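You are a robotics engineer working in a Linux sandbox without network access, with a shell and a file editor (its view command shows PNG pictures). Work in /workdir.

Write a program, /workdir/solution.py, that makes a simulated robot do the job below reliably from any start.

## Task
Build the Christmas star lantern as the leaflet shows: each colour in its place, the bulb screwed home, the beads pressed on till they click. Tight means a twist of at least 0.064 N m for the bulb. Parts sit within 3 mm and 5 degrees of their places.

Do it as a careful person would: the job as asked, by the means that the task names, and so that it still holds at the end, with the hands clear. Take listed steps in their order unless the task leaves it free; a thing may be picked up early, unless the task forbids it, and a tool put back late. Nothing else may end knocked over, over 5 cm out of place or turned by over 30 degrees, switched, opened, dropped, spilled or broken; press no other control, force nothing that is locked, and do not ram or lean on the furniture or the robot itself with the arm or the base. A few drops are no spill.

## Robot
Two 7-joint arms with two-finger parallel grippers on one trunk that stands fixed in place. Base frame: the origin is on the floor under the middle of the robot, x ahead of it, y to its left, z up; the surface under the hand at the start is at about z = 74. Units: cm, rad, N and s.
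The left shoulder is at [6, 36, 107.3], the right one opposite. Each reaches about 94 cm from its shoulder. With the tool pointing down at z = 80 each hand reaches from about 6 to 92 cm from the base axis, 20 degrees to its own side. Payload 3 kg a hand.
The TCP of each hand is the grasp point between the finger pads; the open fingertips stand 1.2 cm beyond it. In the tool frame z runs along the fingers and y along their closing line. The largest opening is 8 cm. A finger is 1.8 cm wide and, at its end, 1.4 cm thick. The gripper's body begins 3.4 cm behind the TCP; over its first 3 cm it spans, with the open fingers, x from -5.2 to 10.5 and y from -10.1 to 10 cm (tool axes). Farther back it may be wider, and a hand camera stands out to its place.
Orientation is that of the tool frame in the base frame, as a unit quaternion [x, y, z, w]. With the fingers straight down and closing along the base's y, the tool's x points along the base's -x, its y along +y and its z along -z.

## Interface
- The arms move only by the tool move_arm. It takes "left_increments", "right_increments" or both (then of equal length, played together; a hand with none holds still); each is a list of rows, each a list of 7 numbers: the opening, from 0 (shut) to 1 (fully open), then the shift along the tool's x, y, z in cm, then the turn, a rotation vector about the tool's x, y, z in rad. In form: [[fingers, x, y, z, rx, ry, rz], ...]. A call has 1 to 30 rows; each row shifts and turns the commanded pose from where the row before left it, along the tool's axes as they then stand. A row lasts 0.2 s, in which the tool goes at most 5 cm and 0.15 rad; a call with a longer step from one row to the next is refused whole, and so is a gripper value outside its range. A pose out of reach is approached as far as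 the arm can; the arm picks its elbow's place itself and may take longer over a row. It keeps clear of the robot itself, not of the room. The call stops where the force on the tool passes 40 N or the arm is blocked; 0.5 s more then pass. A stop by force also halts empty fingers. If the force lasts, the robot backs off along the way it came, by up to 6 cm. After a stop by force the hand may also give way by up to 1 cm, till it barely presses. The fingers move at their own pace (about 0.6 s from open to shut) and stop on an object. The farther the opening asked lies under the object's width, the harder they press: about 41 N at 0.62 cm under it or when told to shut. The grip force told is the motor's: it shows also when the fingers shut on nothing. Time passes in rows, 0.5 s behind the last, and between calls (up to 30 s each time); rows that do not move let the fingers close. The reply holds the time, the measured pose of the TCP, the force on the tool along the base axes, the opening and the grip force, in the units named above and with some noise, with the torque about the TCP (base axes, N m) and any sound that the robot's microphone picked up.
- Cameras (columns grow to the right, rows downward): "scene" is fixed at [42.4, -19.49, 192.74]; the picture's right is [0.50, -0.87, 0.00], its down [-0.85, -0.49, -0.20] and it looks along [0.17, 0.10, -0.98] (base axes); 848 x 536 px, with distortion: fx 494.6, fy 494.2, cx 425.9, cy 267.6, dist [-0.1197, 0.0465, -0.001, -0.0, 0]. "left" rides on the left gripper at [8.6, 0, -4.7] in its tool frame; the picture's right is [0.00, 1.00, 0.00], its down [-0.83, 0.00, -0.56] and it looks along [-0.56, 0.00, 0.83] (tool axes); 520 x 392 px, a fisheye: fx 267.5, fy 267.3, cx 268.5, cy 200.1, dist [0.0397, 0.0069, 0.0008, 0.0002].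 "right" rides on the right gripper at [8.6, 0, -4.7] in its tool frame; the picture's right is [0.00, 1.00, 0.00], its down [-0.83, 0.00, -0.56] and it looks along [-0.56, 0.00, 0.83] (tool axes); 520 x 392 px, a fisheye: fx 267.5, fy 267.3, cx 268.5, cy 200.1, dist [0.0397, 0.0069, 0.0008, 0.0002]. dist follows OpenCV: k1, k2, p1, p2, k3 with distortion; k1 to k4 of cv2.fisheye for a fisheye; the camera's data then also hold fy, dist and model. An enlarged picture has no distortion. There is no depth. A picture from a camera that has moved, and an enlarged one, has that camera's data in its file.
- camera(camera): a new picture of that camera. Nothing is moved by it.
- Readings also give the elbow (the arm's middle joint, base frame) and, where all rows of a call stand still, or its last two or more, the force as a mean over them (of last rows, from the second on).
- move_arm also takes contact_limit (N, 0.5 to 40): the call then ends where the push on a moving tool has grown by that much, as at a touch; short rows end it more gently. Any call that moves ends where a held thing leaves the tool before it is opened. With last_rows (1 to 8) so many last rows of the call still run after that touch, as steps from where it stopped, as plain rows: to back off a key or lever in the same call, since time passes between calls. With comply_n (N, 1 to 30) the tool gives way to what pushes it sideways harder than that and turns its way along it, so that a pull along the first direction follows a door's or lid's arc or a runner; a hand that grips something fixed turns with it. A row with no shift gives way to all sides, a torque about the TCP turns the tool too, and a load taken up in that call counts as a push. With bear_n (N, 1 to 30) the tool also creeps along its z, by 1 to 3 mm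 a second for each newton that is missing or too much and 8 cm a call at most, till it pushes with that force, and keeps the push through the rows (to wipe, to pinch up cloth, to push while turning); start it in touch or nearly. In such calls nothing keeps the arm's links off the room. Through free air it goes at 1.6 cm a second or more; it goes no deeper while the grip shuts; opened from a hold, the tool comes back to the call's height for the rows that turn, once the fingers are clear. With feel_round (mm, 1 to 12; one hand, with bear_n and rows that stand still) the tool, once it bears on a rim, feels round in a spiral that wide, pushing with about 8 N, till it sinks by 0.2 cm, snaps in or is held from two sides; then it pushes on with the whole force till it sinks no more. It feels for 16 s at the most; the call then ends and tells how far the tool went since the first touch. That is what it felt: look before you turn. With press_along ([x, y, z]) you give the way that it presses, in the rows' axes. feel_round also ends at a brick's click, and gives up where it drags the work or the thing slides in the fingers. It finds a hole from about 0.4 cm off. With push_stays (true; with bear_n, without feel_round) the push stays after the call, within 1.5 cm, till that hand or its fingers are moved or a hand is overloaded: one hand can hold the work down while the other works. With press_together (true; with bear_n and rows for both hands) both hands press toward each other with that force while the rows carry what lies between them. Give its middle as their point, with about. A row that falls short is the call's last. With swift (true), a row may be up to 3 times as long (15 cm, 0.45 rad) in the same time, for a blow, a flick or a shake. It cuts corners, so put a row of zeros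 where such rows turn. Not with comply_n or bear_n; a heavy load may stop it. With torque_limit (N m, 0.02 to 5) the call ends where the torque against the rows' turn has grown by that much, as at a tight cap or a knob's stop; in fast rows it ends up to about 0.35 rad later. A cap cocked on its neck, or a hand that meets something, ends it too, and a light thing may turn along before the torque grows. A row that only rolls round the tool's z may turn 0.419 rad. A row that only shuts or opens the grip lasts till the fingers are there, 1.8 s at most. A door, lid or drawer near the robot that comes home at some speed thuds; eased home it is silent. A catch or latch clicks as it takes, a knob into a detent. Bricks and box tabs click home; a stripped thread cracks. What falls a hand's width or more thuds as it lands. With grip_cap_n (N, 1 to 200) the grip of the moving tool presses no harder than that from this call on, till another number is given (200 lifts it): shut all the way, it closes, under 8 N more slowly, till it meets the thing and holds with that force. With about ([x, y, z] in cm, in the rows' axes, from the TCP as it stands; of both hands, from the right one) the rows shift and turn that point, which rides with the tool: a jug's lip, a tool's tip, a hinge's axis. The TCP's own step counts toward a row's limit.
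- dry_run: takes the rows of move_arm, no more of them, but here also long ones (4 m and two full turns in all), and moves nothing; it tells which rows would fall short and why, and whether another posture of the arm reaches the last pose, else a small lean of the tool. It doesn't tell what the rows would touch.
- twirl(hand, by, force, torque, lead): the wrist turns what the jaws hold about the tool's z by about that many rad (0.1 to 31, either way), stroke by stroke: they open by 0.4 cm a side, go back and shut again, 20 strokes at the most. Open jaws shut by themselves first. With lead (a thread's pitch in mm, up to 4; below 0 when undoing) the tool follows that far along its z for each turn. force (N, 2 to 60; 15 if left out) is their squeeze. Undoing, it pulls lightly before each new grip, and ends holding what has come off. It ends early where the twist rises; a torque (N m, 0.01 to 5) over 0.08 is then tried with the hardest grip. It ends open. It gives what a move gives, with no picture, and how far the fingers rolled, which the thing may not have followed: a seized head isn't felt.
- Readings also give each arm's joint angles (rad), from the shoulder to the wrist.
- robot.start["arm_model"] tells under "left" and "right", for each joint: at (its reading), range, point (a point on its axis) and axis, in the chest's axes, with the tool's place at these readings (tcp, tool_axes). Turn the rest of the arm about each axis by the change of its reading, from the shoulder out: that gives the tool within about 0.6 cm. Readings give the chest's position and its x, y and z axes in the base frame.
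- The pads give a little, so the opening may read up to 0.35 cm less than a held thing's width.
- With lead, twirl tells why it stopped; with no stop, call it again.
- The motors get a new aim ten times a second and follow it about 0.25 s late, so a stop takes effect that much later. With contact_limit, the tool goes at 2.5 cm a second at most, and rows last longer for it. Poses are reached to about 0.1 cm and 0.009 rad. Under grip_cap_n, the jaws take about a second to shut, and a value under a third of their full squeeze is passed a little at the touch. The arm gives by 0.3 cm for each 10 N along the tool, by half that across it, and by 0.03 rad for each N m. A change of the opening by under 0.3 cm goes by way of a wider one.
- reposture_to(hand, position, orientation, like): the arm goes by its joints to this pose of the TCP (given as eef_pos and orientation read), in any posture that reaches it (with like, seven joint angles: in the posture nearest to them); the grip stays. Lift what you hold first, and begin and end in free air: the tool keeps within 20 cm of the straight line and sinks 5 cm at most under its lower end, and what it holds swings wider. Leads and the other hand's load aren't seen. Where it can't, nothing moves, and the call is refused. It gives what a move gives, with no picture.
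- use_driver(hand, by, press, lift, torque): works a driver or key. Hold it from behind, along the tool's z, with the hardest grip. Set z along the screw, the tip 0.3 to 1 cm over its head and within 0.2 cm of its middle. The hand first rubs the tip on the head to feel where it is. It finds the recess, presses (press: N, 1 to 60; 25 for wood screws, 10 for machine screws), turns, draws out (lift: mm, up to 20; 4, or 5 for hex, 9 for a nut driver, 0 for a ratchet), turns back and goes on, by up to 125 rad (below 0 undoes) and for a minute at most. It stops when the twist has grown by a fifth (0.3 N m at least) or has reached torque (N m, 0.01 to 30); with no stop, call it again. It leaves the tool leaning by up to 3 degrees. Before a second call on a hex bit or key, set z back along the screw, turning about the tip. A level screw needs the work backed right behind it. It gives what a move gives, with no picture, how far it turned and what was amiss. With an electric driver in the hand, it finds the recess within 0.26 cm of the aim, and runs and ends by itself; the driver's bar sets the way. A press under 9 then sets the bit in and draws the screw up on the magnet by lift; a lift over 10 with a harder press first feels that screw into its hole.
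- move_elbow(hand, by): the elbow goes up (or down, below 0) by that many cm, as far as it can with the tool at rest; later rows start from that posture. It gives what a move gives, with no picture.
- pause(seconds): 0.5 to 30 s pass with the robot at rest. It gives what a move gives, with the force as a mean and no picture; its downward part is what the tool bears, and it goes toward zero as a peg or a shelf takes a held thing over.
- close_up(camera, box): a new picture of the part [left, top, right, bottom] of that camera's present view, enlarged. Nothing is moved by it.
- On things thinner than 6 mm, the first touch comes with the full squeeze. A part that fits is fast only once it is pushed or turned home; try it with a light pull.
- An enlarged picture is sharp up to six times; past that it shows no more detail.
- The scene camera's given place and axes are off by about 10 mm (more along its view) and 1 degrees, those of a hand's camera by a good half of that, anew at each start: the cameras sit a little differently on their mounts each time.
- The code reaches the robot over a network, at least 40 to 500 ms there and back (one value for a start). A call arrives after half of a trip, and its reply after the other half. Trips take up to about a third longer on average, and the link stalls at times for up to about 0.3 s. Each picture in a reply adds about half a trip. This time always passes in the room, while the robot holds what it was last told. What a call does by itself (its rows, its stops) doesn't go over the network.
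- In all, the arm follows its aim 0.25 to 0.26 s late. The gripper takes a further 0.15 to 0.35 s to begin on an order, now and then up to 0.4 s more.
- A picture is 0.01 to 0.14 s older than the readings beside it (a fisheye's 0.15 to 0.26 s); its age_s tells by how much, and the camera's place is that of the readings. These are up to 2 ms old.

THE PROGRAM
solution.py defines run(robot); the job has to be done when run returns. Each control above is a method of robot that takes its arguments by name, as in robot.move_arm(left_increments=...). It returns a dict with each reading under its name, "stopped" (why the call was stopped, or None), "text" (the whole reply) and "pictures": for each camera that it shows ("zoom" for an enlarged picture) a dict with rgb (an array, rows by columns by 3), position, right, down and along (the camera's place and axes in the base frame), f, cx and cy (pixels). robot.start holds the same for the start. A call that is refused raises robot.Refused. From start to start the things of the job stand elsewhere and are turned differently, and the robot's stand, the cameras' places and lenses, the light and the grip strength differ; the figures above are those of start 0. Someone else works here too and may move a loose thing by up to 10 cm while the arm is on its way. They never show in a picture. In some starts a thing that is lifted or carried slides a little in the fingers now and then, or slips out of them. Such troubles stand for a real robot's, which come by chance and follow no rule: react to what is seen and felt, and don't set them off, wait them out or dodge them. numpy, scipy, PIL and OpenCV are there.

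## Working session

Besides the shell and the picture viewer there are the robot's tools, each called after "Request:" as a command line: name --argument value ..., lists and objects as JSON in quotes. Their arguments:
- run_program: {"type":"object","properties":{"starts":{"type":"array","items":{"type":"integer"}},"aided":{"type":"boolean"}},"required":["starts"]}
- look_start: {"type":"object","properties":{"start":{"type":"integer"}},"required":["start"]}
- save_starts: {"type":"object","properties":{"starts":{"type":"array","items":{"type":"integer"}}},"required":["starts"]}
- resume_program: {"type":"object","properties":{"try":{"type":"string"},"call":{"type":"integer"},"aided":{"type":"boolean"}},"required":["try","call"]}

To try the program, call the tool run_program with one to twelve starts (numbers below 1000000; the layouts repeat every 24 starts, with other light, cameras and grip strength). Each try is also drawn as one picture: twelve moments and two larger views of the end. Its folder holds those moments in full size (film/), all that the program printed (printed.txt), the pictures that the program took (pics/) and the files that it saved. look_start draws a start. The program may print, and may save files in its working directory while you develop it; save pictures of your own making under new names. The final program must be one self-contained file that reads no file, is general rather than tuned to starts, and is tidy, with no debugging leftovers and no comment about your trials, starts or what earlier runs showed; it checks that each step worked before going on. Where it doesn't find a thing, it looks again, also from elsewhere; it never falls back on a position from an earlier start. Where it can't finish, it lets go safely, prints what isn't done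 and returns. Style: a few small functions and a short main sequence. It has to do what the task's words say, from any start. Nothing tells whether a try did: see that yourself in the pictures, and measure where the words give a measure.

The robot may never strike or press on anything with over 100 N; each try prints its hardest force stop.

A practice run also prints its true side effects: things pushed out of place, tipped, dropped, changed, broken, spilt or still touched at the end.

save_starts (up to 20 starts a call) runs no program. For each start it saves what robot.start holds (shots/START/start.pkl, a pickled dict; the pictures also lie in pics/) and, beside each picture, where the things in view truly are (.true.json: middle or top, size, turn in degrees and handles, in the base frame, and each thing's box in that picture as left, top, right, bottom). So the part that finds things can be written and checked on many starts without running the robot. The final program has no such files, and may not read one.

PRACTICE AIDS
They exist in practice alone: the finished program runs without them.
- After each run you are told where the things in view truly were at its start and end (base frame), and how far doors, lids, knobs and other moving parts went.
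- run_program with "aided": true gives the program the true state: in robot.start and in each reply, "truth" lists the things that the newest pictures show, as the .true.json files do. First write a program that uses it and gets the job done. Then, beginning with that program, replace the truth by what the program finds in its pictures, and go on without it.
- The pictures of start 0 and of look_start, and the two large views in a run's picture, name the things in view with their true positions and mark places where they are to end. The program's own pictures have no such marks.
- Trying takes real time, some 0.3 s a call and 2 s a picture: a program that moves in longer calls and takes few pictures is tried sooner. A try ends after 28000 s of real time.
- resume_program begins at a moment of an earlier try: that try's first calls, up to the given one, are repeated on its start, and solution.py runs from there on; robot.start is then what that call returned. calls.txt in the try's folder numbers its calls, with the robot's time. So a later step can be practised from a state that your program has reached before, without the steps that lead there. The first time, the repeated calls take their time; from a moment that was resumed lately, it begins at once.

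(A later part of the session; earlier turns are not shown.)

Request:
run_program --starts '[188,200,201,202,203,204,205,206,207,208,209,210]'

```text
start 188: the program ran to its end; ended at 1040 s after 432 calls; force stops 0; side effects: none; picture: runs/039_start188/film.png
truly, at the start (base frame, cm): lantern frame middle [71.1, -24.2, 76.1], turned -90.0 degrees; star point middle [54.6, -43.6, 75.4], turned -96.0 degrees; fan pane middle [83.8, 15.1, 75.4], turned 156.0 degrees; star point middle [53.0, -51.9, 75.4], turned -91.0 degrees; fan pane middle [63.5, -2.8, 75.4], turned -91.0 degrees; star point middle [52.4, -59.3, 75.4], turned -84.0 degrees; fan pane middle [70.6, -2.7, 75.4], turned -95.0 degrees; star point middle [50.8, -77.2, 75.4], turned -10.0 degrees; fan pane middle [83.0, -5.0, 75.4], turned 166.0 degrees; star point middle [54.6, -5.7, 75.4], turned -93.0 degrees; fan pane middle [70.3, 20.4, 75.4], turned 73.0 degrees; shell dome middle [75.3, -52.8, 77.7], turned -63.0 degrees; reflector middle [52.6, 1.9, 74.7], turned 71.0 degrees; hoop middle [73.2, -56.0, 74.4], turned -76.0 degrees; bulb middle [47.9, -8.4, 76.0], turned -49.0 degrees; bead middle [59.7, 6.7, 74.8], turned 40.0 degrees
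truly, at the end (base frame, cm): lantern frame middle [71.8, -24.3, 76.1], turned -88.0 degrees; star point middle [77.5, -24.2, 76.0], turned -88.0 degrees; fan pane middle [76.8, -28.9, 76.0], turned -125.0 degrees; star point middle [72.7, -31.2, 76.0], turned -161.0 degrees; fan pane middle [67.7, -16.8, 76.0], turned 19.0 degrees; star point middle [64.5, -28.8, 76.0], turned 127.0 degrees; fan pane middle [62.3, -24.6, 76.0], turned 91.0 degrees; star point middle [72.3, -17.4, 76.0], turned -16.0 degrees; fan pane middle [68.1, -32.0, 76.0], turned 163.0 degrees; star point middle [64.3, -20.5, 76.0], turned 56.0 degrees; fan pane middle [76.5, -19.6, 76.0], turned -53.0 degrees; shell dome middle [69.8, -24.4, 78.3], turned -88.0 degrees; reflector middle [70.2, -24.5, 75.2], turned 53.0 degrees; hoop middle [70.3, -24.4, 76.7], turned -88.0 degrees; bulb middle [70.2, -24.4, 77.0], turned -38.0 degrees; bead middle [81.5, -24.1, 78.0], turned -49.0 degrees
The lantern is built.

start 200: the program ran to its end; ended at 1217 s after 551 calls; force stops 0; side effects: none; picture: runs/039_start200/film.png
truly, at the start (base frame, cm): lantern frame middle [72.0, -24.5, 76.1], turned -90.0 degrees; star point middle [52.7, -32.5, 75.4], turned 172.0 degrees; fan pane middle [83.6, 21.5, 75.4], turned 46.0 degrees; star point middle [51.7, -49.8, 75.4], turned 10.0 degrees; fan pane middle [63.6, -2.4, 75.4], turned -92.0 degrees; star point middle [51.1, -61.5, 75.4], turned 143.0 degrees; fan pane middle [70.7, -1.7, 75.4], turned -91.0 degrees; star point middle [61.2, -76.5, 75.4], turned 152.0 degrees; fan pane middle [84.3, 1.1, 75.4], turned 3.0 degrees; star point middle [52.7, 0.3, 75.4], turned -128.0 degrees; fan pane middle [71.6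, 12.2, 75.4], turned -93.0 degrees; shell dome middle [71.7, -49.6, 77.7], turned -91.0 degrees; reflector middle [57.6, 25.5, 74.7], turned -85.0 degrees; hoop middle [71.3, -53.4, 74.4], turned -77.0 degrees; bulb middle [64.4, 7.8, 76.0], turned -16.0 degrees; bead middle [52.9, -15.8, 74.8], turned 171.0 degrees
truly, at the end (base frame, cm): lantern frame middle [71.9, -24.3, 76.1], turned -91.0 degrees; star point middle [72.7, -17.4, 76.0], turned -19.0 degrees; fan pane middle [76.6, -29.1, 76.0], turned -128.0 degrees; star point middle [64.7, -20.0, 76.0], turned 52.0 degrees; fan pane middle [68.1, -16.8, 76.0], turned 16.0 degrees; star point middle [64.5, -28.4, 76.0], turned 124.0 degrees; fan pane middle [62.3, -24.0, 76.0], turned 88.0 degrees; star point middle [77.6, -24.4, 76.0], turned -91.0 degrees; fan pane middle [67.7, -31.7, 76.0], turned 161.0 degrees; star point middle [72.4, -31.2, 76.0], turned -163.0 degrees; fan pane middle [76.9, -19.8, 76.0], turned -56.0 degrees; shell dome middle [70.2, -24.8, 78.3], turned -19.0 degrees; reflector middle [70.3, -24.3, 75.2], turned -76.0 degrees; hoop middle [70.4, -24.4, 76.7], turned -91.0 degrees; bulb middle [70.4, -24.3, 77.0], turned -16.0 degrees; bead middle [61.4, -17.4, 78.0], turned 139.0 degrees
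The lantern is built.

start 201: the program ran to its end; ended at 1184 s after 628 calls; force stops 0; side effects: none; picture: runs/039_start201/film.png
truly, at the start (base frame, cm): lantern frame middle [67.6, -11.0, 76.1], turned -92.0 degrees; star point middle [54.6, -28.6, 75.4], turned -96.0 degrees; fan pane middle [76.3, 24.8, 75.4], turned 178.0 degrees; star point middle [54.6, -36.5, 75.4], turned -90.0 degrees; fan pane middle [61.8, 12.9, 75.4], turned -92.0 degrees; star point middle [53.0, -45.9, 75.4], turned -75.0 degrees; fan pane middle [70.3, 13.7, 75.4], turned -86.0 degrees; star point middle [53.8, -61.5, 75.4], turned 129.0 degrees; fan pane middle [84.6, 8.2, 75.4], turned 26.0 degrees; star point middle [51.8, 15.3, 75.4], turned 45.0 degrees; fan pane middle [79.5, 36.6, 75.4], turned -176.0 degrees; shell dome middle [71.5, -45.3, 77.7], turned -65.0 degrees; reflector middle [66.2, 35.2, 74.7], turned -98.0 degrees; hoop middle [73.2, -41.1, 74.4], turned -79.0 degrees; bulb middle [65.3, 26.4, 76.0], turned 34.0 degrees; bead middle [72.4, 4.8, 74.8], turned 87.0 degrees
truly, at the end (base frame, cm): lantern frame middle [67.3, -11.2, 76.1], turned -93.0 degrees; star point middle [68.4, -4.4, 76.0], turned -21.0 degrees; fan pane middle [72.0, -16.0, 76.0], turned -128.0 degrees; star point middle [59.7, -15.1, 76.0], turned 123.0 degrees; fan pane middle [63.8, -3.4, 76.0], turned 15.0 degrees; star point middle [60.1, -6.7, 76.0], turned 52.0 degrees; fan pane middle [57.9, -10.7, 76.0], turned 88.0 degrees; star point middle [67.8, -18.1, 76.0], turned -164.0 degrees; fan pane middle [63.0, -18.5, 76.0], turned 159.0 degrees; star point middle [73.0, -11.4, 76.0], turned -93.0 degrees; fan pane middle [72.5, -6.7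, 76.0], turned -56.0 degrees; shell dome middle [65.6, -11.6, 78.3], turned -21.0 degrees; hoop middle [65.8, -11.2, 76.7], turned -92.0 degrees; bead middle [77.1, -11.7, 78.0], turned 151.0 degrees; bead middle [57.0, -4.1, 78.0], turned -134.0 degrees; bead middle [69.8, -0.6, 78.0], turned 165.0 degrees
Mishap: the star point is no longer there.
The lantern is built.

start 202: the program ran to its end; ended at 1196 s after 593 calls; force stops 0; side effects: none; picture: runs/039_start202/film.png
truly, at the start (base frame, cm): lantern frame middle [69.1, -15.2, 76.1], turned -89.0 degrees; star point middle [54.7, -34.0, 75.4], turned -94.0 degrees; fan pane middle [86.3, 28.8, 75.4], turned -103.0 degrees; star point middle [54.6, -41.5, 75.4], turned -90.0 degrees; fan pane middle [56.9, 6.4, 75.4], turned 0.0 degrees; star point middle [53.8, -49.0, 75.4], turned -83.0 degrees; fan pane middle [68.8, 7.3, 75.4], turned -95.0 degrees; star point middle [52.1, -68.6, 75.4], turned -98.0 degrees; fan pane middle [79.7, 5.6, 75.4], turned 118.0 degrees; star point middle [47.6, -4.9, 75.4], turned 30.0 degrees; fan pane middle [72.4, 27.6, 75.4], turned -63.0 degrees; shell dome middle [76.4, -47.0, 77.7], turned -46.0 degrees; reflector middle [60.7, 27.0, 74.7], turned 113.0 degrees; hoop middle [73.2, -49.2, 74.4], turned -76.0 degrees; bulb middle [60.6, 19.4, 76.0], turned -141.0 degrees; bead middle [87.4, 5.5, 74.8], turned -85.0 degrees
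truly, at the end (base frame, cm): lantern frame middle [69.0, -15.3, 76.1], turned -90.0 degrees; star point middle [61.6, -11.1, 76.0], turned 54.0 degrees; fan pane middle [73.9, -10.5, 76.0], turned -53.0 degrees; star point middle [69.6, -8.5, 76.0], turned -18.0 degrees; fan pane middle [65.0, -7.8, 76.0], turned 18.0 degrees; star point middle [61.6, -19.6, 76.0], turned 126.0 degrees; fan pane middle [59.6, -15.2, 76.0], turned 90.0 degrees; star point middle [74.7, -15.3, 76.0], turned -90.0 degrees; fan pane middle [65.2, -23.0, 76.0], turned 162.0 degrees; star point middle [69.7, -22.2, 76.0], turned -162.0 degrees; fan pane middle [73.9, -20.0, 76.0], turned -126.0 degrees; shell dome middle [67.3, -15.7, 78.3], turned -18.0 degrees; hoop middle [67.5, -15.3, 76.7], turned -90.0 degrees; bead middle [78.8, -15.3, 78.0], turned 93.0 degrees; bead middle [70.9, -4.6, 78.0], turned -162.0 degrees; bead middle [58.3, -8.7, 78.0], turned -18.0 degrees
Mishap: the left arm did not get there: stopped in row 15 (left hand): the held thing left the tool; the commanded pose is now the measured one.
Mishap: the right arm did not get there: stopped in row 7 (right hand): the held thing left the tool; the commanded pose is now the measured one.
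The lantern is built.

start 203: the program ran to its end; ended at 1198 s after 530 calls; force stops 0; side effects: none; picture: runs/039_start203/film.png
truly, at the start (base frame, cm): lantern frame middle [63.1, -11.2, 76.1], turned -92.0 degrees; star point middle [49.6, -28.6, 75.4], turned -96.0 degrees; fan pane middle [78.0, 31.4, 75.4], turned -166.0 degrees; star point middle [44.5, -36.4, 75.4], turned 9.0 degrees; fan pane middle [57.5, 11.2, 75.4], turned -87.0 degrees; star point middle [48.0, -44.2, 75.4], turned -85.0 degrees; fan pane middle [68.3, 12.0, 75.4], turned -69.0 degrees; star point middle [46.8, -52.5, 75.4], turned 115.0 degrees; fan pane middle [80.8, 19.7, 75.4], turned 1.0 degrees; star point middle [48.6, 11.7, 75.4], turned -80.0 degrees; fan pane middle [65.9, 38.6, 75.4], turned -77.0 degrees; shell dome middle [66.6, -40.5, 77.7], turned -74.0 degrees; reflector middle [46.2, 19.6, 74.7], turned -88.0 degrees; hoop middle [67.5, -40.5, 74.4], turned -76.0 degrees; bulb middle [56.8, 35.2, 76.0], turned 49.0 degrees; bead middle [42.5, 1.3, 74.8], turned -19.0 degrees
truly, at the end (base frame, cm): lantern frame middle [63.8, -11.7, 76.1], turned -91.0 degrees; star point middle [69.5, -11.7, 76.0], turned -90.0 degrees; fan pane middle [68.7, -16.4, 76.0], turned -127.0 degrees; star point middle [56.4, -15.9, 76.0], turned 125.0 degrees; fan pane middle [59.9, -4.1, 76.0], turned 17.0 degrees; star point middle [56.5, -7.4, 76.0], turned 53.0 degrees; fan pane middle [54.3, -11.6, 76.0], turned 89.0 degrees; star point middle [64.6, -4.8, 76.0], turned -19.0 degrees; fan pane middle [59.8, -19.2, 76.0], turned 160.0 degrees; star point middle [64.4, -18.5, 76.0], turned -162.0 degrees; fan pane middle [68.8, -7.2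, 76.0], turned -55.0 degrees; shell dome middle [62.2, -12.0, 78.3], turned -19.0 degrees; hoop middle [62.3, -11.7, 76.7], turned -91.0 degrees; bead middle [65.6, -22.4, 78.0], turned -16.0 degrees; bead middle [65.9, -0.9, 78.0], turned -4.0 degrees; bead middle [53.2, -4.9, 78.0], turned 75.0 degrees
The lantern is built.

start 204: the program ran to its end; ended at 1216 s after 551 calls; force stops 0; side effects: none; picture: runs/039_start204/film.png
truly, at the start (base frame, cm): lantern frame middle [69.1, -30.1, 76.1], turned -92.0 degrees; star point middle [51.4, -48.4, 75.4], turned -106.0 degrees; fan pane middle [83.4, 10.9, 75.4], turned 85.0 degrees; star point middle [51.6, -56.8, 75.4], turned -84.0 degrees; fan pane middle [60.6, -5.9, 75.4], turned 124.0 degrees; star point middle [52.1, -64.2, 75.4], turned -91.0 degrees; fan pane middle [71.6, -7.5, 75.4], turned -92.0 degrees; star point middle [52.7, -72.8, 75.4], turned 133.0 degrees; fan pane middle [82.6, -7.7, 75.4], turned -161.0 degrees; star point middle [51.4, 19.9, 75.4], turned 50.0 degrees; fan pane middle [71.5, 9.0, 75.4], turned -78.0 degrees; shell dome middle [75.7, -64.5, 77.7], turned -99.0 degrees; reflector middle [62.8, 9.6, 74.7], turned -68.0 degrees; hoop middle [74.2, -61.9, 74.4], turned -73.0 degrees; bulb middle [61.5, 21.2, 76.0], turned 28.0 degrees; bead middle [48.9, 1.1, 74.8], turned 110.0 degrees
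truly, at the end (base frame, cm): lantern frame middle [68.8, -30.6, 76.1], turned -91.0 degrees; star point middle [69.6, -23.8, 76.0], turned -19.0 degrees; fan pane middle [73.5, -35.3, 76.0], turned -127.0 degrees; star point middle [61.3, -34.7, 76.0], turned 125.0 degrees; fan pane middle [64.6, -38.1, 76.0], turned 161.0 degrees; star point middle [61.4, -26.2, 76.0], turned 53.0 degrees; fan pane middle [59.3, -30.4, 76.0], turned 88.0 degrees; star point middle [74.5, -30.7, 76.0], turned -91.0 degrees; fan pane middle [64.9, -22.8, 76.0], turned 16.0 degrees; star point middle [69.3, -37.5, 76.0], turned -163.0 degrees; fan pane middle [73.7, -26.1, 76.0], turned -55.0 degrees; shell dome middle [67.0, -31.0, 78.3], turned -20.0 degrees; hoop middle [67.2, -30.6, 76.7], turned -19.0 degrees; bead middle [70.5, -41.4, 78.0], turned 32.0 degrees; bead middle [57.9, -37.0, 78.0], turned 90.0 degrees; bead middle [78.5, -30.8, 78.0], turned 105.0 degrees
Mishap: the green fan pane is no longer there.
Mishap: the right arm did not get there: stopped in row 14 (right hand): the held thing left the tool; the commanded pose is now the measured one.
Mishap: the right arm did not get there: stopped in row 8 (right hand): the held thing left the tool; the commanded pose is now the measured one.
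The lantern is built.

start 205: the program ran to its end; ended at 1091 s after 503 calls; force stops 0; side effects: none; picture: runs/039_start205/film.png
truly, at the start (base frame, cm): lantern frame middle [72.6, -19.9, 76.1], turned -90.0 degrees; star point middle [56.3, -38.3, 75.4], turned -90.0 degrees; fan pane middle [76.6, 20.1, 75.4], turned -108.0 degrees; star point middle [53.0, -46.2, 75.4], turned -97.0 degrees; fan pane middle [61.4, 3.4, 75.4], turned -79.0 degrees; star point middle [52.6, -57.0, 75.4], turned -80.0 degrees; fan pane middle [70.3, 0.6, 75.4], turned -85.0 degrees; star point middle [62.9, -73.6, 75.4], turned -178.0 degrees; fan pane middle [82.2, -0.1, 75.4], turned -136.0 degrees; star point middle [51.0, 29.6, 75.4], turned -86.0 degrees; fan pane middle [89.4, 15.9, 75.4], turned -159.0 degrees; shell dome middle [73.2, -50.0, 77.7], turned -77.0 degrees; reflector middle [66.1, 24.2, 74.7], turned 15.0 degrees; hoop middle [73.5, -52.9, 74.4], turned -91.0 degrees; bulb middle [59.6, 21.9, 76.0], turned 171.0 degrees; bead middle [55.1, 8.3, 74.8], turned -167.0 degrees
truly, at the end (base frame, cm): lantern frame middle [72.9, -19.9, 76.1], turned -90.0 degrees; star point middle [65.6, -15.8, 76.0], turned 54.0 degrees; fan pane middle [77.8, -15.3, 76.0], turned -54.0 degrees; star point middle [65.6, -24.2, 76.0], turned 126.0 degrees; fan pane middle [69.0, -27.5, 76.0], turned 162.0 degrees; star point middle [73.7, -13.1, 76.0], turned -18.0 degrees; fan pane middle [63.6, -19.9, 76.0], turned 90.0 degrees; star point middle [78.7, -19.9, 76.0], turned -90.0 degrees; fan pane middle [69.1, -12.4, 76.0], turned 18.0 degrees; star point middle [73.6, -26.8, 76.0], turned -162.0 degrees; fan pane middle [77.8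, -24.5, 76.0], turned -126.0 degrees; shell dome middle [70.9, -20.0, 78.3], turned -90.0 degrees; reflector middle [71.4, -19.9, 75.2], turned -65.0 degrees; hoop middle [71.5, -20.0, 76.7], turned -90.0 degrees; bulb middle [71.4, -19.9, 77.0], turned 112.0 degrees; bead middle [62.3, -26.6, 78.0], turned 100.0 degrees
The lantern is built.

start 206: the program ran to its end; ended at 904 s after 455 calls; force stops 0; side effects: none; picture: runs/039_start206/film.png
truly, at the start (base frame, cm): lantern frame middle [63.2, -29.9, 76.1], turned -91.0 degrees; star point middle [46.9, -51.1, 75.4], turned -96.0 degrees; fan pane middle [76.2, 14.2, 75.4], turned 179.0 degrees; star point middle [49.9, -62.8, 75.4], turned 57.0 degrees; fan pane middle [54.0, -1.7, 75.4], turned -9.0 degrees; star point middle [48.4, -80.7, 75.4], turned 158.0 degrees; fan pane middle [67.2, -9.5, 75.4], turned -95.0 degrees; star point middle [50.5, -72.3, 75.4], turned -91.0 degrees; fan pane middle [83.4, -1.2, 75.4], turned -67.0 degrees; star point middle [50.4, -11.8, 75.4], turned -84.0 degrees; fan pane middle [60.5, 16.9, 75.4], turned -50.0 degrees; shell dome middle [68.3, -59.2, 77.7], turned -61.0 degrees; reflector middle [75.5, -12.2, 74.7], turned 103.0 degrees; hoop middle [68.9, -62.1, 74.4], turned -85.0 degrees; bulb middle [60.0, -9.0, 76.0], turned 141.0 degrees; bead middle [45.1, -21.1, 74.8], turned -9.0 degrees
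truly, at the end (base frame, cm): lantern frame middle [63.4, -29.9, 76.1], turned -86.0 degrees; star point middle [56.3, -34.6, 76.0], turned 130.0 degrees; fan pane middle [68.6, -34.3, 76.0], turned -122.0 degrees; star point middle [63.7, -23.0, 76.0], turned -14.0 degrees; fan pane middle [59.1, -22.6, 76.0], turned 21.0 degrees; star point middle [55.8, -26.1, 76.0], turned 58.0 degrees; fan pane middle [54.0, -30.5, 76.0], turned 94.0 degrees; star point middle [69.1, -29.6, 76.0], turned -86.0 degrees; fan pane middle [60.0, -37.7, 76.0], turned 166.0 degrees; star point middle [64.6, -36.7, 76.0], turned -158.0 degrees; fan pane middle [68.1, -24.9, 76.0], turned -50.0 degrees; shell dome middle [61.4, -30.1, 78.3], turned -86.0 degrees; reflector middle [61.9, -30.0, 75.2], turned 117.0 degrees; hoop middle [61.9, -30.0, 76.7], turned -86.0 degrees; bulb middle [61.9, -30.0, 77.0], turned 146.0 degrees; bead middle [73.1, -29.3, 78.0], turned -59.0 degrees
The lantern is built.

start 207: the program ran to its end; ended at 1150 s after 522 calls; force stops 0; side effects: none; picture: runs/039_start207/film.png
truly, at the start (base frame, cm): lantern frame middle [64.0, -15.0, 76.1], turned -90.0 degrees; star point middle [45.1, -32.9, 75.4], turned 16.0 degrees; fan pane middle [74.2, 22.0, 75.4], turned -93.0 degrees; star point middle [48.7, -40.7, 75.4], turned -93.0 degrees; fan pane middle [55.7, 4.9, 75.4], turned -83.0 degrees; star point middle [48.7, -49.3, 75.4], turned -91.0 degrees; fan pane middle [63.9, 10.2, 75.4], turned -85.0 degrees; star point middle [47.3, -57.7, 75.4], turned -140.0 degrees; fan pane middle [76.8, 7.5, 75.4], turned -129.0 degrees; star point middle [46.1, 16.4, 75.4], turned -61.0 degrees; fan pane middle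 [60.7, 25.8, 75.4], turned -178.0 degrees; shell dome middle [66.2, -50.3, 77.7], turned -48.0 degrees; reflector middle [90.1, 15.8, 74.7], turned 92.0 degrees; hoop middle [67.6, -48.6, 74.4], turned -85.0 degrees; bulb middle [64.2, 36.1, 76.0], turned 35.0 degrees; bead middle [80.8, 20.5, 74.8], turned 101.0 degrees
truly, at the end (base frame, cm): lantern frame middle [64.2, -15.5, 76.1], turned -92.0 degrees; star point middle [64.7, -22.5, 76.0], turned -163.0 degrees; fan pane middle [68.9, -20.3, 76.0], turned -128.0 degrees; star point middle [56.7, -19.5, 76.0], turned 124.0 degrees; fan pane middle [60.3, -7.9, 76.0], turned 17.0 degrees; star point middle [69.8, -15.6, 76.0], turned -91.0 degrees; fan pane middle [54.8, -15.3, 76.0], turned 89.0 degrees; star point middle [65.0, -8.7, 76.0], turned -20.0 degrees; fan pane middle [60.0, -22.9, 76.0], turned 160.0 degrees; star point middle [57.0, -11.0, 76.0], turned 52.0 degrees; fan pane middle [69.2, -11.1, 76.0], turned -56.0 degrees; shell dome middle [62.5, -16.0, 78.3], turned -20.0 degrees; hoop middle [62.7, -15.5, 76.7], turned -19.0 degrees; bead middle [73.9, -15.8, 78.0], turned 53.0 degrees; bead middle [53.3, -21.9, 78.0], turned 31.0 degrees; bead middle [66.4, -4.8, 78.0], turned 83.0 degrees
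The lantern is built.

start 208: the program ran to its end; ended at 1096 s after 618 calls; force stops 0; side effects: none; picture: runs/039_start208/film.png
truly, at the start (base frame, cm): lantern frame middle [59.4, -19.0, 76.1], turned -87.0 degrees; star point middle [47.9, -37.5, 75.4], turned -146.0 degrees; fan pane middle [84.0, 23.9, 75.4], turned 152.0 degrees; star point middle [49.1, -46.0, 75.4], turned -95.0 degrees; fan pane middle [55.2, 1.8, 75.4], turned -92.0 degrees; star point middle [48.9, -57.2, 75.4], turned -85.0 degrees; fan pane middle [65.2, 1.3, 75.4], turned 95.0 degrees; star point middle [46.7, -71.6, 75.4], turned 178.0 degrees; fan pane middle [86.4, 5.9, 75.4], turned 88.0 degrees; star point middle [48.4, 31.3, 75.4], turned -12.0 degrees; fan pane middle [67.6, 23.3, 75.4], turned -78.0 degrees; shell dome middle [71.5, -54.1, 77.7], turned -87.0 degrees; reflector middle [49.5, 12.3, 74.7], turned -87.0 degrees; hoop middle [68.5, -52.0, 74.4], turned -78.0 degrees; bulb middle [73.7, 2.8, 76.0], turned 36.0 degrees; bead middle [57.7, 30.7, 74.8], turned -117.0 degrees
truly, at the end (base frame, cm): lantern frame middle [59.1, -19.0, 76.1], turned -89.0 degrees; star point middle [64.7, -18.9, 76.0], turned -89.0 degrees; fan pane middle [63.8, -14.3, 76.0], turned -54.0 degrees; star point middle [59.6, -12.2, 76.0], turned -17.0 degrees; fan pane middle [55.2, -26.7, 76.0], turned 163.0 degrees; star point middle [51.7, -14.9, 76.0], turned 55.0 degrees; fan pane middle [49.6, -19.3, 76.0], turned 91.0 degrees; star point middle [59.8, -25.9, 76.0], turned -161.0 degrees; fan pane middle [54.9, -11.6, 76.0], turned 19.0 degrees; star point middle [51.9, -23.4, 76.0], turned 127.0 degrees; fan pane middle [64.0,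 -23.6, 76.0], turned -125.0 degrees; shell dome middle [57.4, -19.5, 78.3], turned -17.0 degrees; hoop middle [57.6, -19.0, 76.7], turned -89.0 degrees; bead middle [60.9, -8.2, 78.0], turned -163.0 degrees; bead middle [68.8, -18.8, 78.0], turned 154.0 degrees; bead middle [48.5, -25.8, 78.0], turned -152.0 degrees
Mishap: the blue fan pane is no longer there.
The lantern is built.

start 209: the program ran to its end; ended at 1046 s after 469 calls; force stops 0; side effects: none; picture: runs/039_start209/film.png
truly, at the start (base frame, cm): lantern frame middle [66.1, -26.2, 76.1], turned -89.0 degrees; star point middle [45.9, -37.7, 75.4], turned 92.0 degrees; fan pane middle [80.6, 17.7, 75.4], turned 44.0 degrees; star point middle [50.3, -47.7, 75.4], turned -76.0 degrees; fan pane middle [62.8, 0.6, 75.4], turned -112.0 degrees; star point middle [50.5, -60.0, 75.4], turned -70.0 degrees; fan pane middle [87.1, 0.0, 75.4], turned 151.0 degrees; star point middle [50.7, -68.9, 75.4], turned 112.0 degrees; fan pane middle [72.9, -4.7, 75.4], turned -77.0 degrees; star point middle [51.0, -3.9, 75.4], turned -63.0 degrees; fan pane middle [56.9, 26.5, 75.4], turned 121.0 degrees; shell dome middle [67.8, -55.2, 77.7], turned -67.0 degrees; reflector middle [69.3, 14.8, 74.7], turned -61.0 degrees; hoop middle [70.7, -55.9, 74.4], turned -79.0 degrees; bulb middle [46.6, -11.3, 76.0], turned 119.0 degrees; bead middle [44.6, 7.3, 74.8], turned 71.0 degrees
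truly, at the end (base frame, cm): lantern frame middle [66.1, -26.7, 76.1], turned -89.0 degrees; star point middle [71.9, -26.6, 76.0], turned -89.0 degrees; fan pane middle [70.9, -21.9, 76.0], turned -53.0 degrees; star point middle [66.7, -19.9, 76.0], turned -16.0 degrees; fan pane middle [62.0, -19.3, 76.0], turned 18.0 degrees; star point middle [58.9, -31.1, 76.0], turned 127.0 degrees; fan pane middle [56.7, -26.8, 76.0], turned 91.0 degrees; star point middle [58.7, -22.6, 76.0], turned 55.0 degrees; fan pane middle [62.3, -34.3, 76.0], turned 163.0 degrees; star point middle [67.0, -33.5, 76.0], turned -161.0 degrees; fan pane middle [71.1, -31.3, 76.0], turned -124.0 degrees; shell dome middle [64.1, -26.8, 78.3], turned -89.0 degrees; reflector middle [64.5, -26.7, 75.2], turned -102.0 degrees; hoop middle [64.7, -26.7, 76.7], turned -89.0 degrees; bulb middle [64.6, -26.7, 77.0], turned 131.0 degrees; bead middle [55.3, -20.3, 78.0], turned 67.0 degrees
The lantern is built.

start 210: the program ran to its end; ended at 998 s after 478 calls; force stops 0; side effects: none; picture: runs/039_start210/film.png
truly, at the start (base frame, cm): lantern frame middle [68.4, -19.7, 76.1], turned -93.0 degrees; star point middle [49.3, -38.6, 75.4], turned -101.0 degrees; fan pane middle [76.1, 19.1, 75.4], turned -166.0 degrees; star point middle [49.7, -46.2, 75.4], turned -95.0 degrees; fan pane middle [54.8, 2.0, 75.4], turned -93.0 degrees; star point middle [46.5, -57.3, 75.4], turned -93.0 degrees; fan pane middle [65.6, 6.1, 75.4], turned -79.0 degrees; star point middle [47.4, -69.2, 75.4], turned -105.0 degrees; fan pane middle [77.7, 3.5, 75.4], turned -85.0 degrees; star point middle [46.5, -4.0, 75.4], turned 174.0 degrees; fan pane middle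 [61.2, 23.4, 75.4], turned -122.0 degrees; shell dome middle [68.9, -50.6, 77.7], turned -56.0 degrees; reflector middle [50.7, 28.2, 74.7], turned 159.0 degrees; hoop middle [69.2, -54.4, 74.4], turned -77.0 degrees; bulb middle [45.9, 5.8, 76.0], turned 152.0 degrees; bead middle [52.2, 12.3, 74.8], turned 75.0 degrees
truly, at the end (base frame, cm): lantern frame middle [68.2, -19.8, 76.1], turned -94.0 degrees; star point middle [68.4, -26.7, 76.0], turned -166.0 degrees; fan pane middle [72.7, -24.8, 76.0], turned -129.0 degrees; star point middle [60.5, -23.5, 76.0], turned 123.0 degrees; fan pane middle [64.6, -12.0, 76.0], turned 14.0 degrees; star point middle [61.2, -15.0, 76.0], turned 50.0 degrees; fan pane middle [58.7, -19.1, 76.0], turned 86.0 degrees; star point middle [69.3, -13.0, 76.0], turned -21.0 degrees; fan pane middle [63.8, -27.0, 76.0], turned 158.0 degrees; star point middle [73.9, -20.1, 76.0], turned -93.0 degrees; fan pane middle [73.3, -15.3, 76.0], turned -57.0 degrees; shell dome middle [66.2, -19.7, 78.3], turned -93.0 degrees; reflector middle [66.7, -19.7, 75.2], turned 85.0 degrees; hoop middle [66.7, -19.7, 76.7], turned -22.0 degrees; bulb middle [66.6, -19.7, 77.0], turned 139.0 degrees; bead middle [77.9, -20.4, 78.0], turned 5.0 degrees
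The lantern is built.
```

```bash
cd /workdir && md5sum solution.py dev/final_039.py && ls runs | tail -15 && python3 dev/ends.py '039_*' && cat dev/ends.py
```

```text
84faa5f00afe30b34b14fbfb9db87981  solution.py
84faa5f00afe30b34b14fbfb9db87981  dev/final_039.py
038_start197
038_start198
038_start199
039_start188
039_start200
039_start201
039_start202
039_start203
039_start204
039_start205
039_start206
039_start207
039_start208
039_start209
039_start210
exec(open('/workdir/dev/lib.py').read())
ims=[]
for d in sum((sorted(glob.glob(f'/workdir/runs/{r}')) for r in sys.argv[1:]),[]):
    g=sorted(glob.glob(d+'/film/*.png')); im=cv2.imread(g[-1])[...,::-1].astype(float)
    m=cv2.GaussianBlur(((im[...,0]>2.0*im[...,1])&(im[...,0]>1.8*im[...,2])&(im[...,0]>60)).astype(np.float32),(0,0),18)
    y,x=np.unravel_index(m.argmax(),m.shape); y=np.clip(y-4,50,350); x=np.clip(x,60,580)
    a=cv2.resize(im[y-50:y+50,x-60:x+60].astype(np.uint8),(384,320),interpolation=cv2.INTER_CUBIC)
    cv2.putText(a,d[-12:],(4,20),0,.6,(255,255,0),2); ims.append(a)
mont(ims,4)
```

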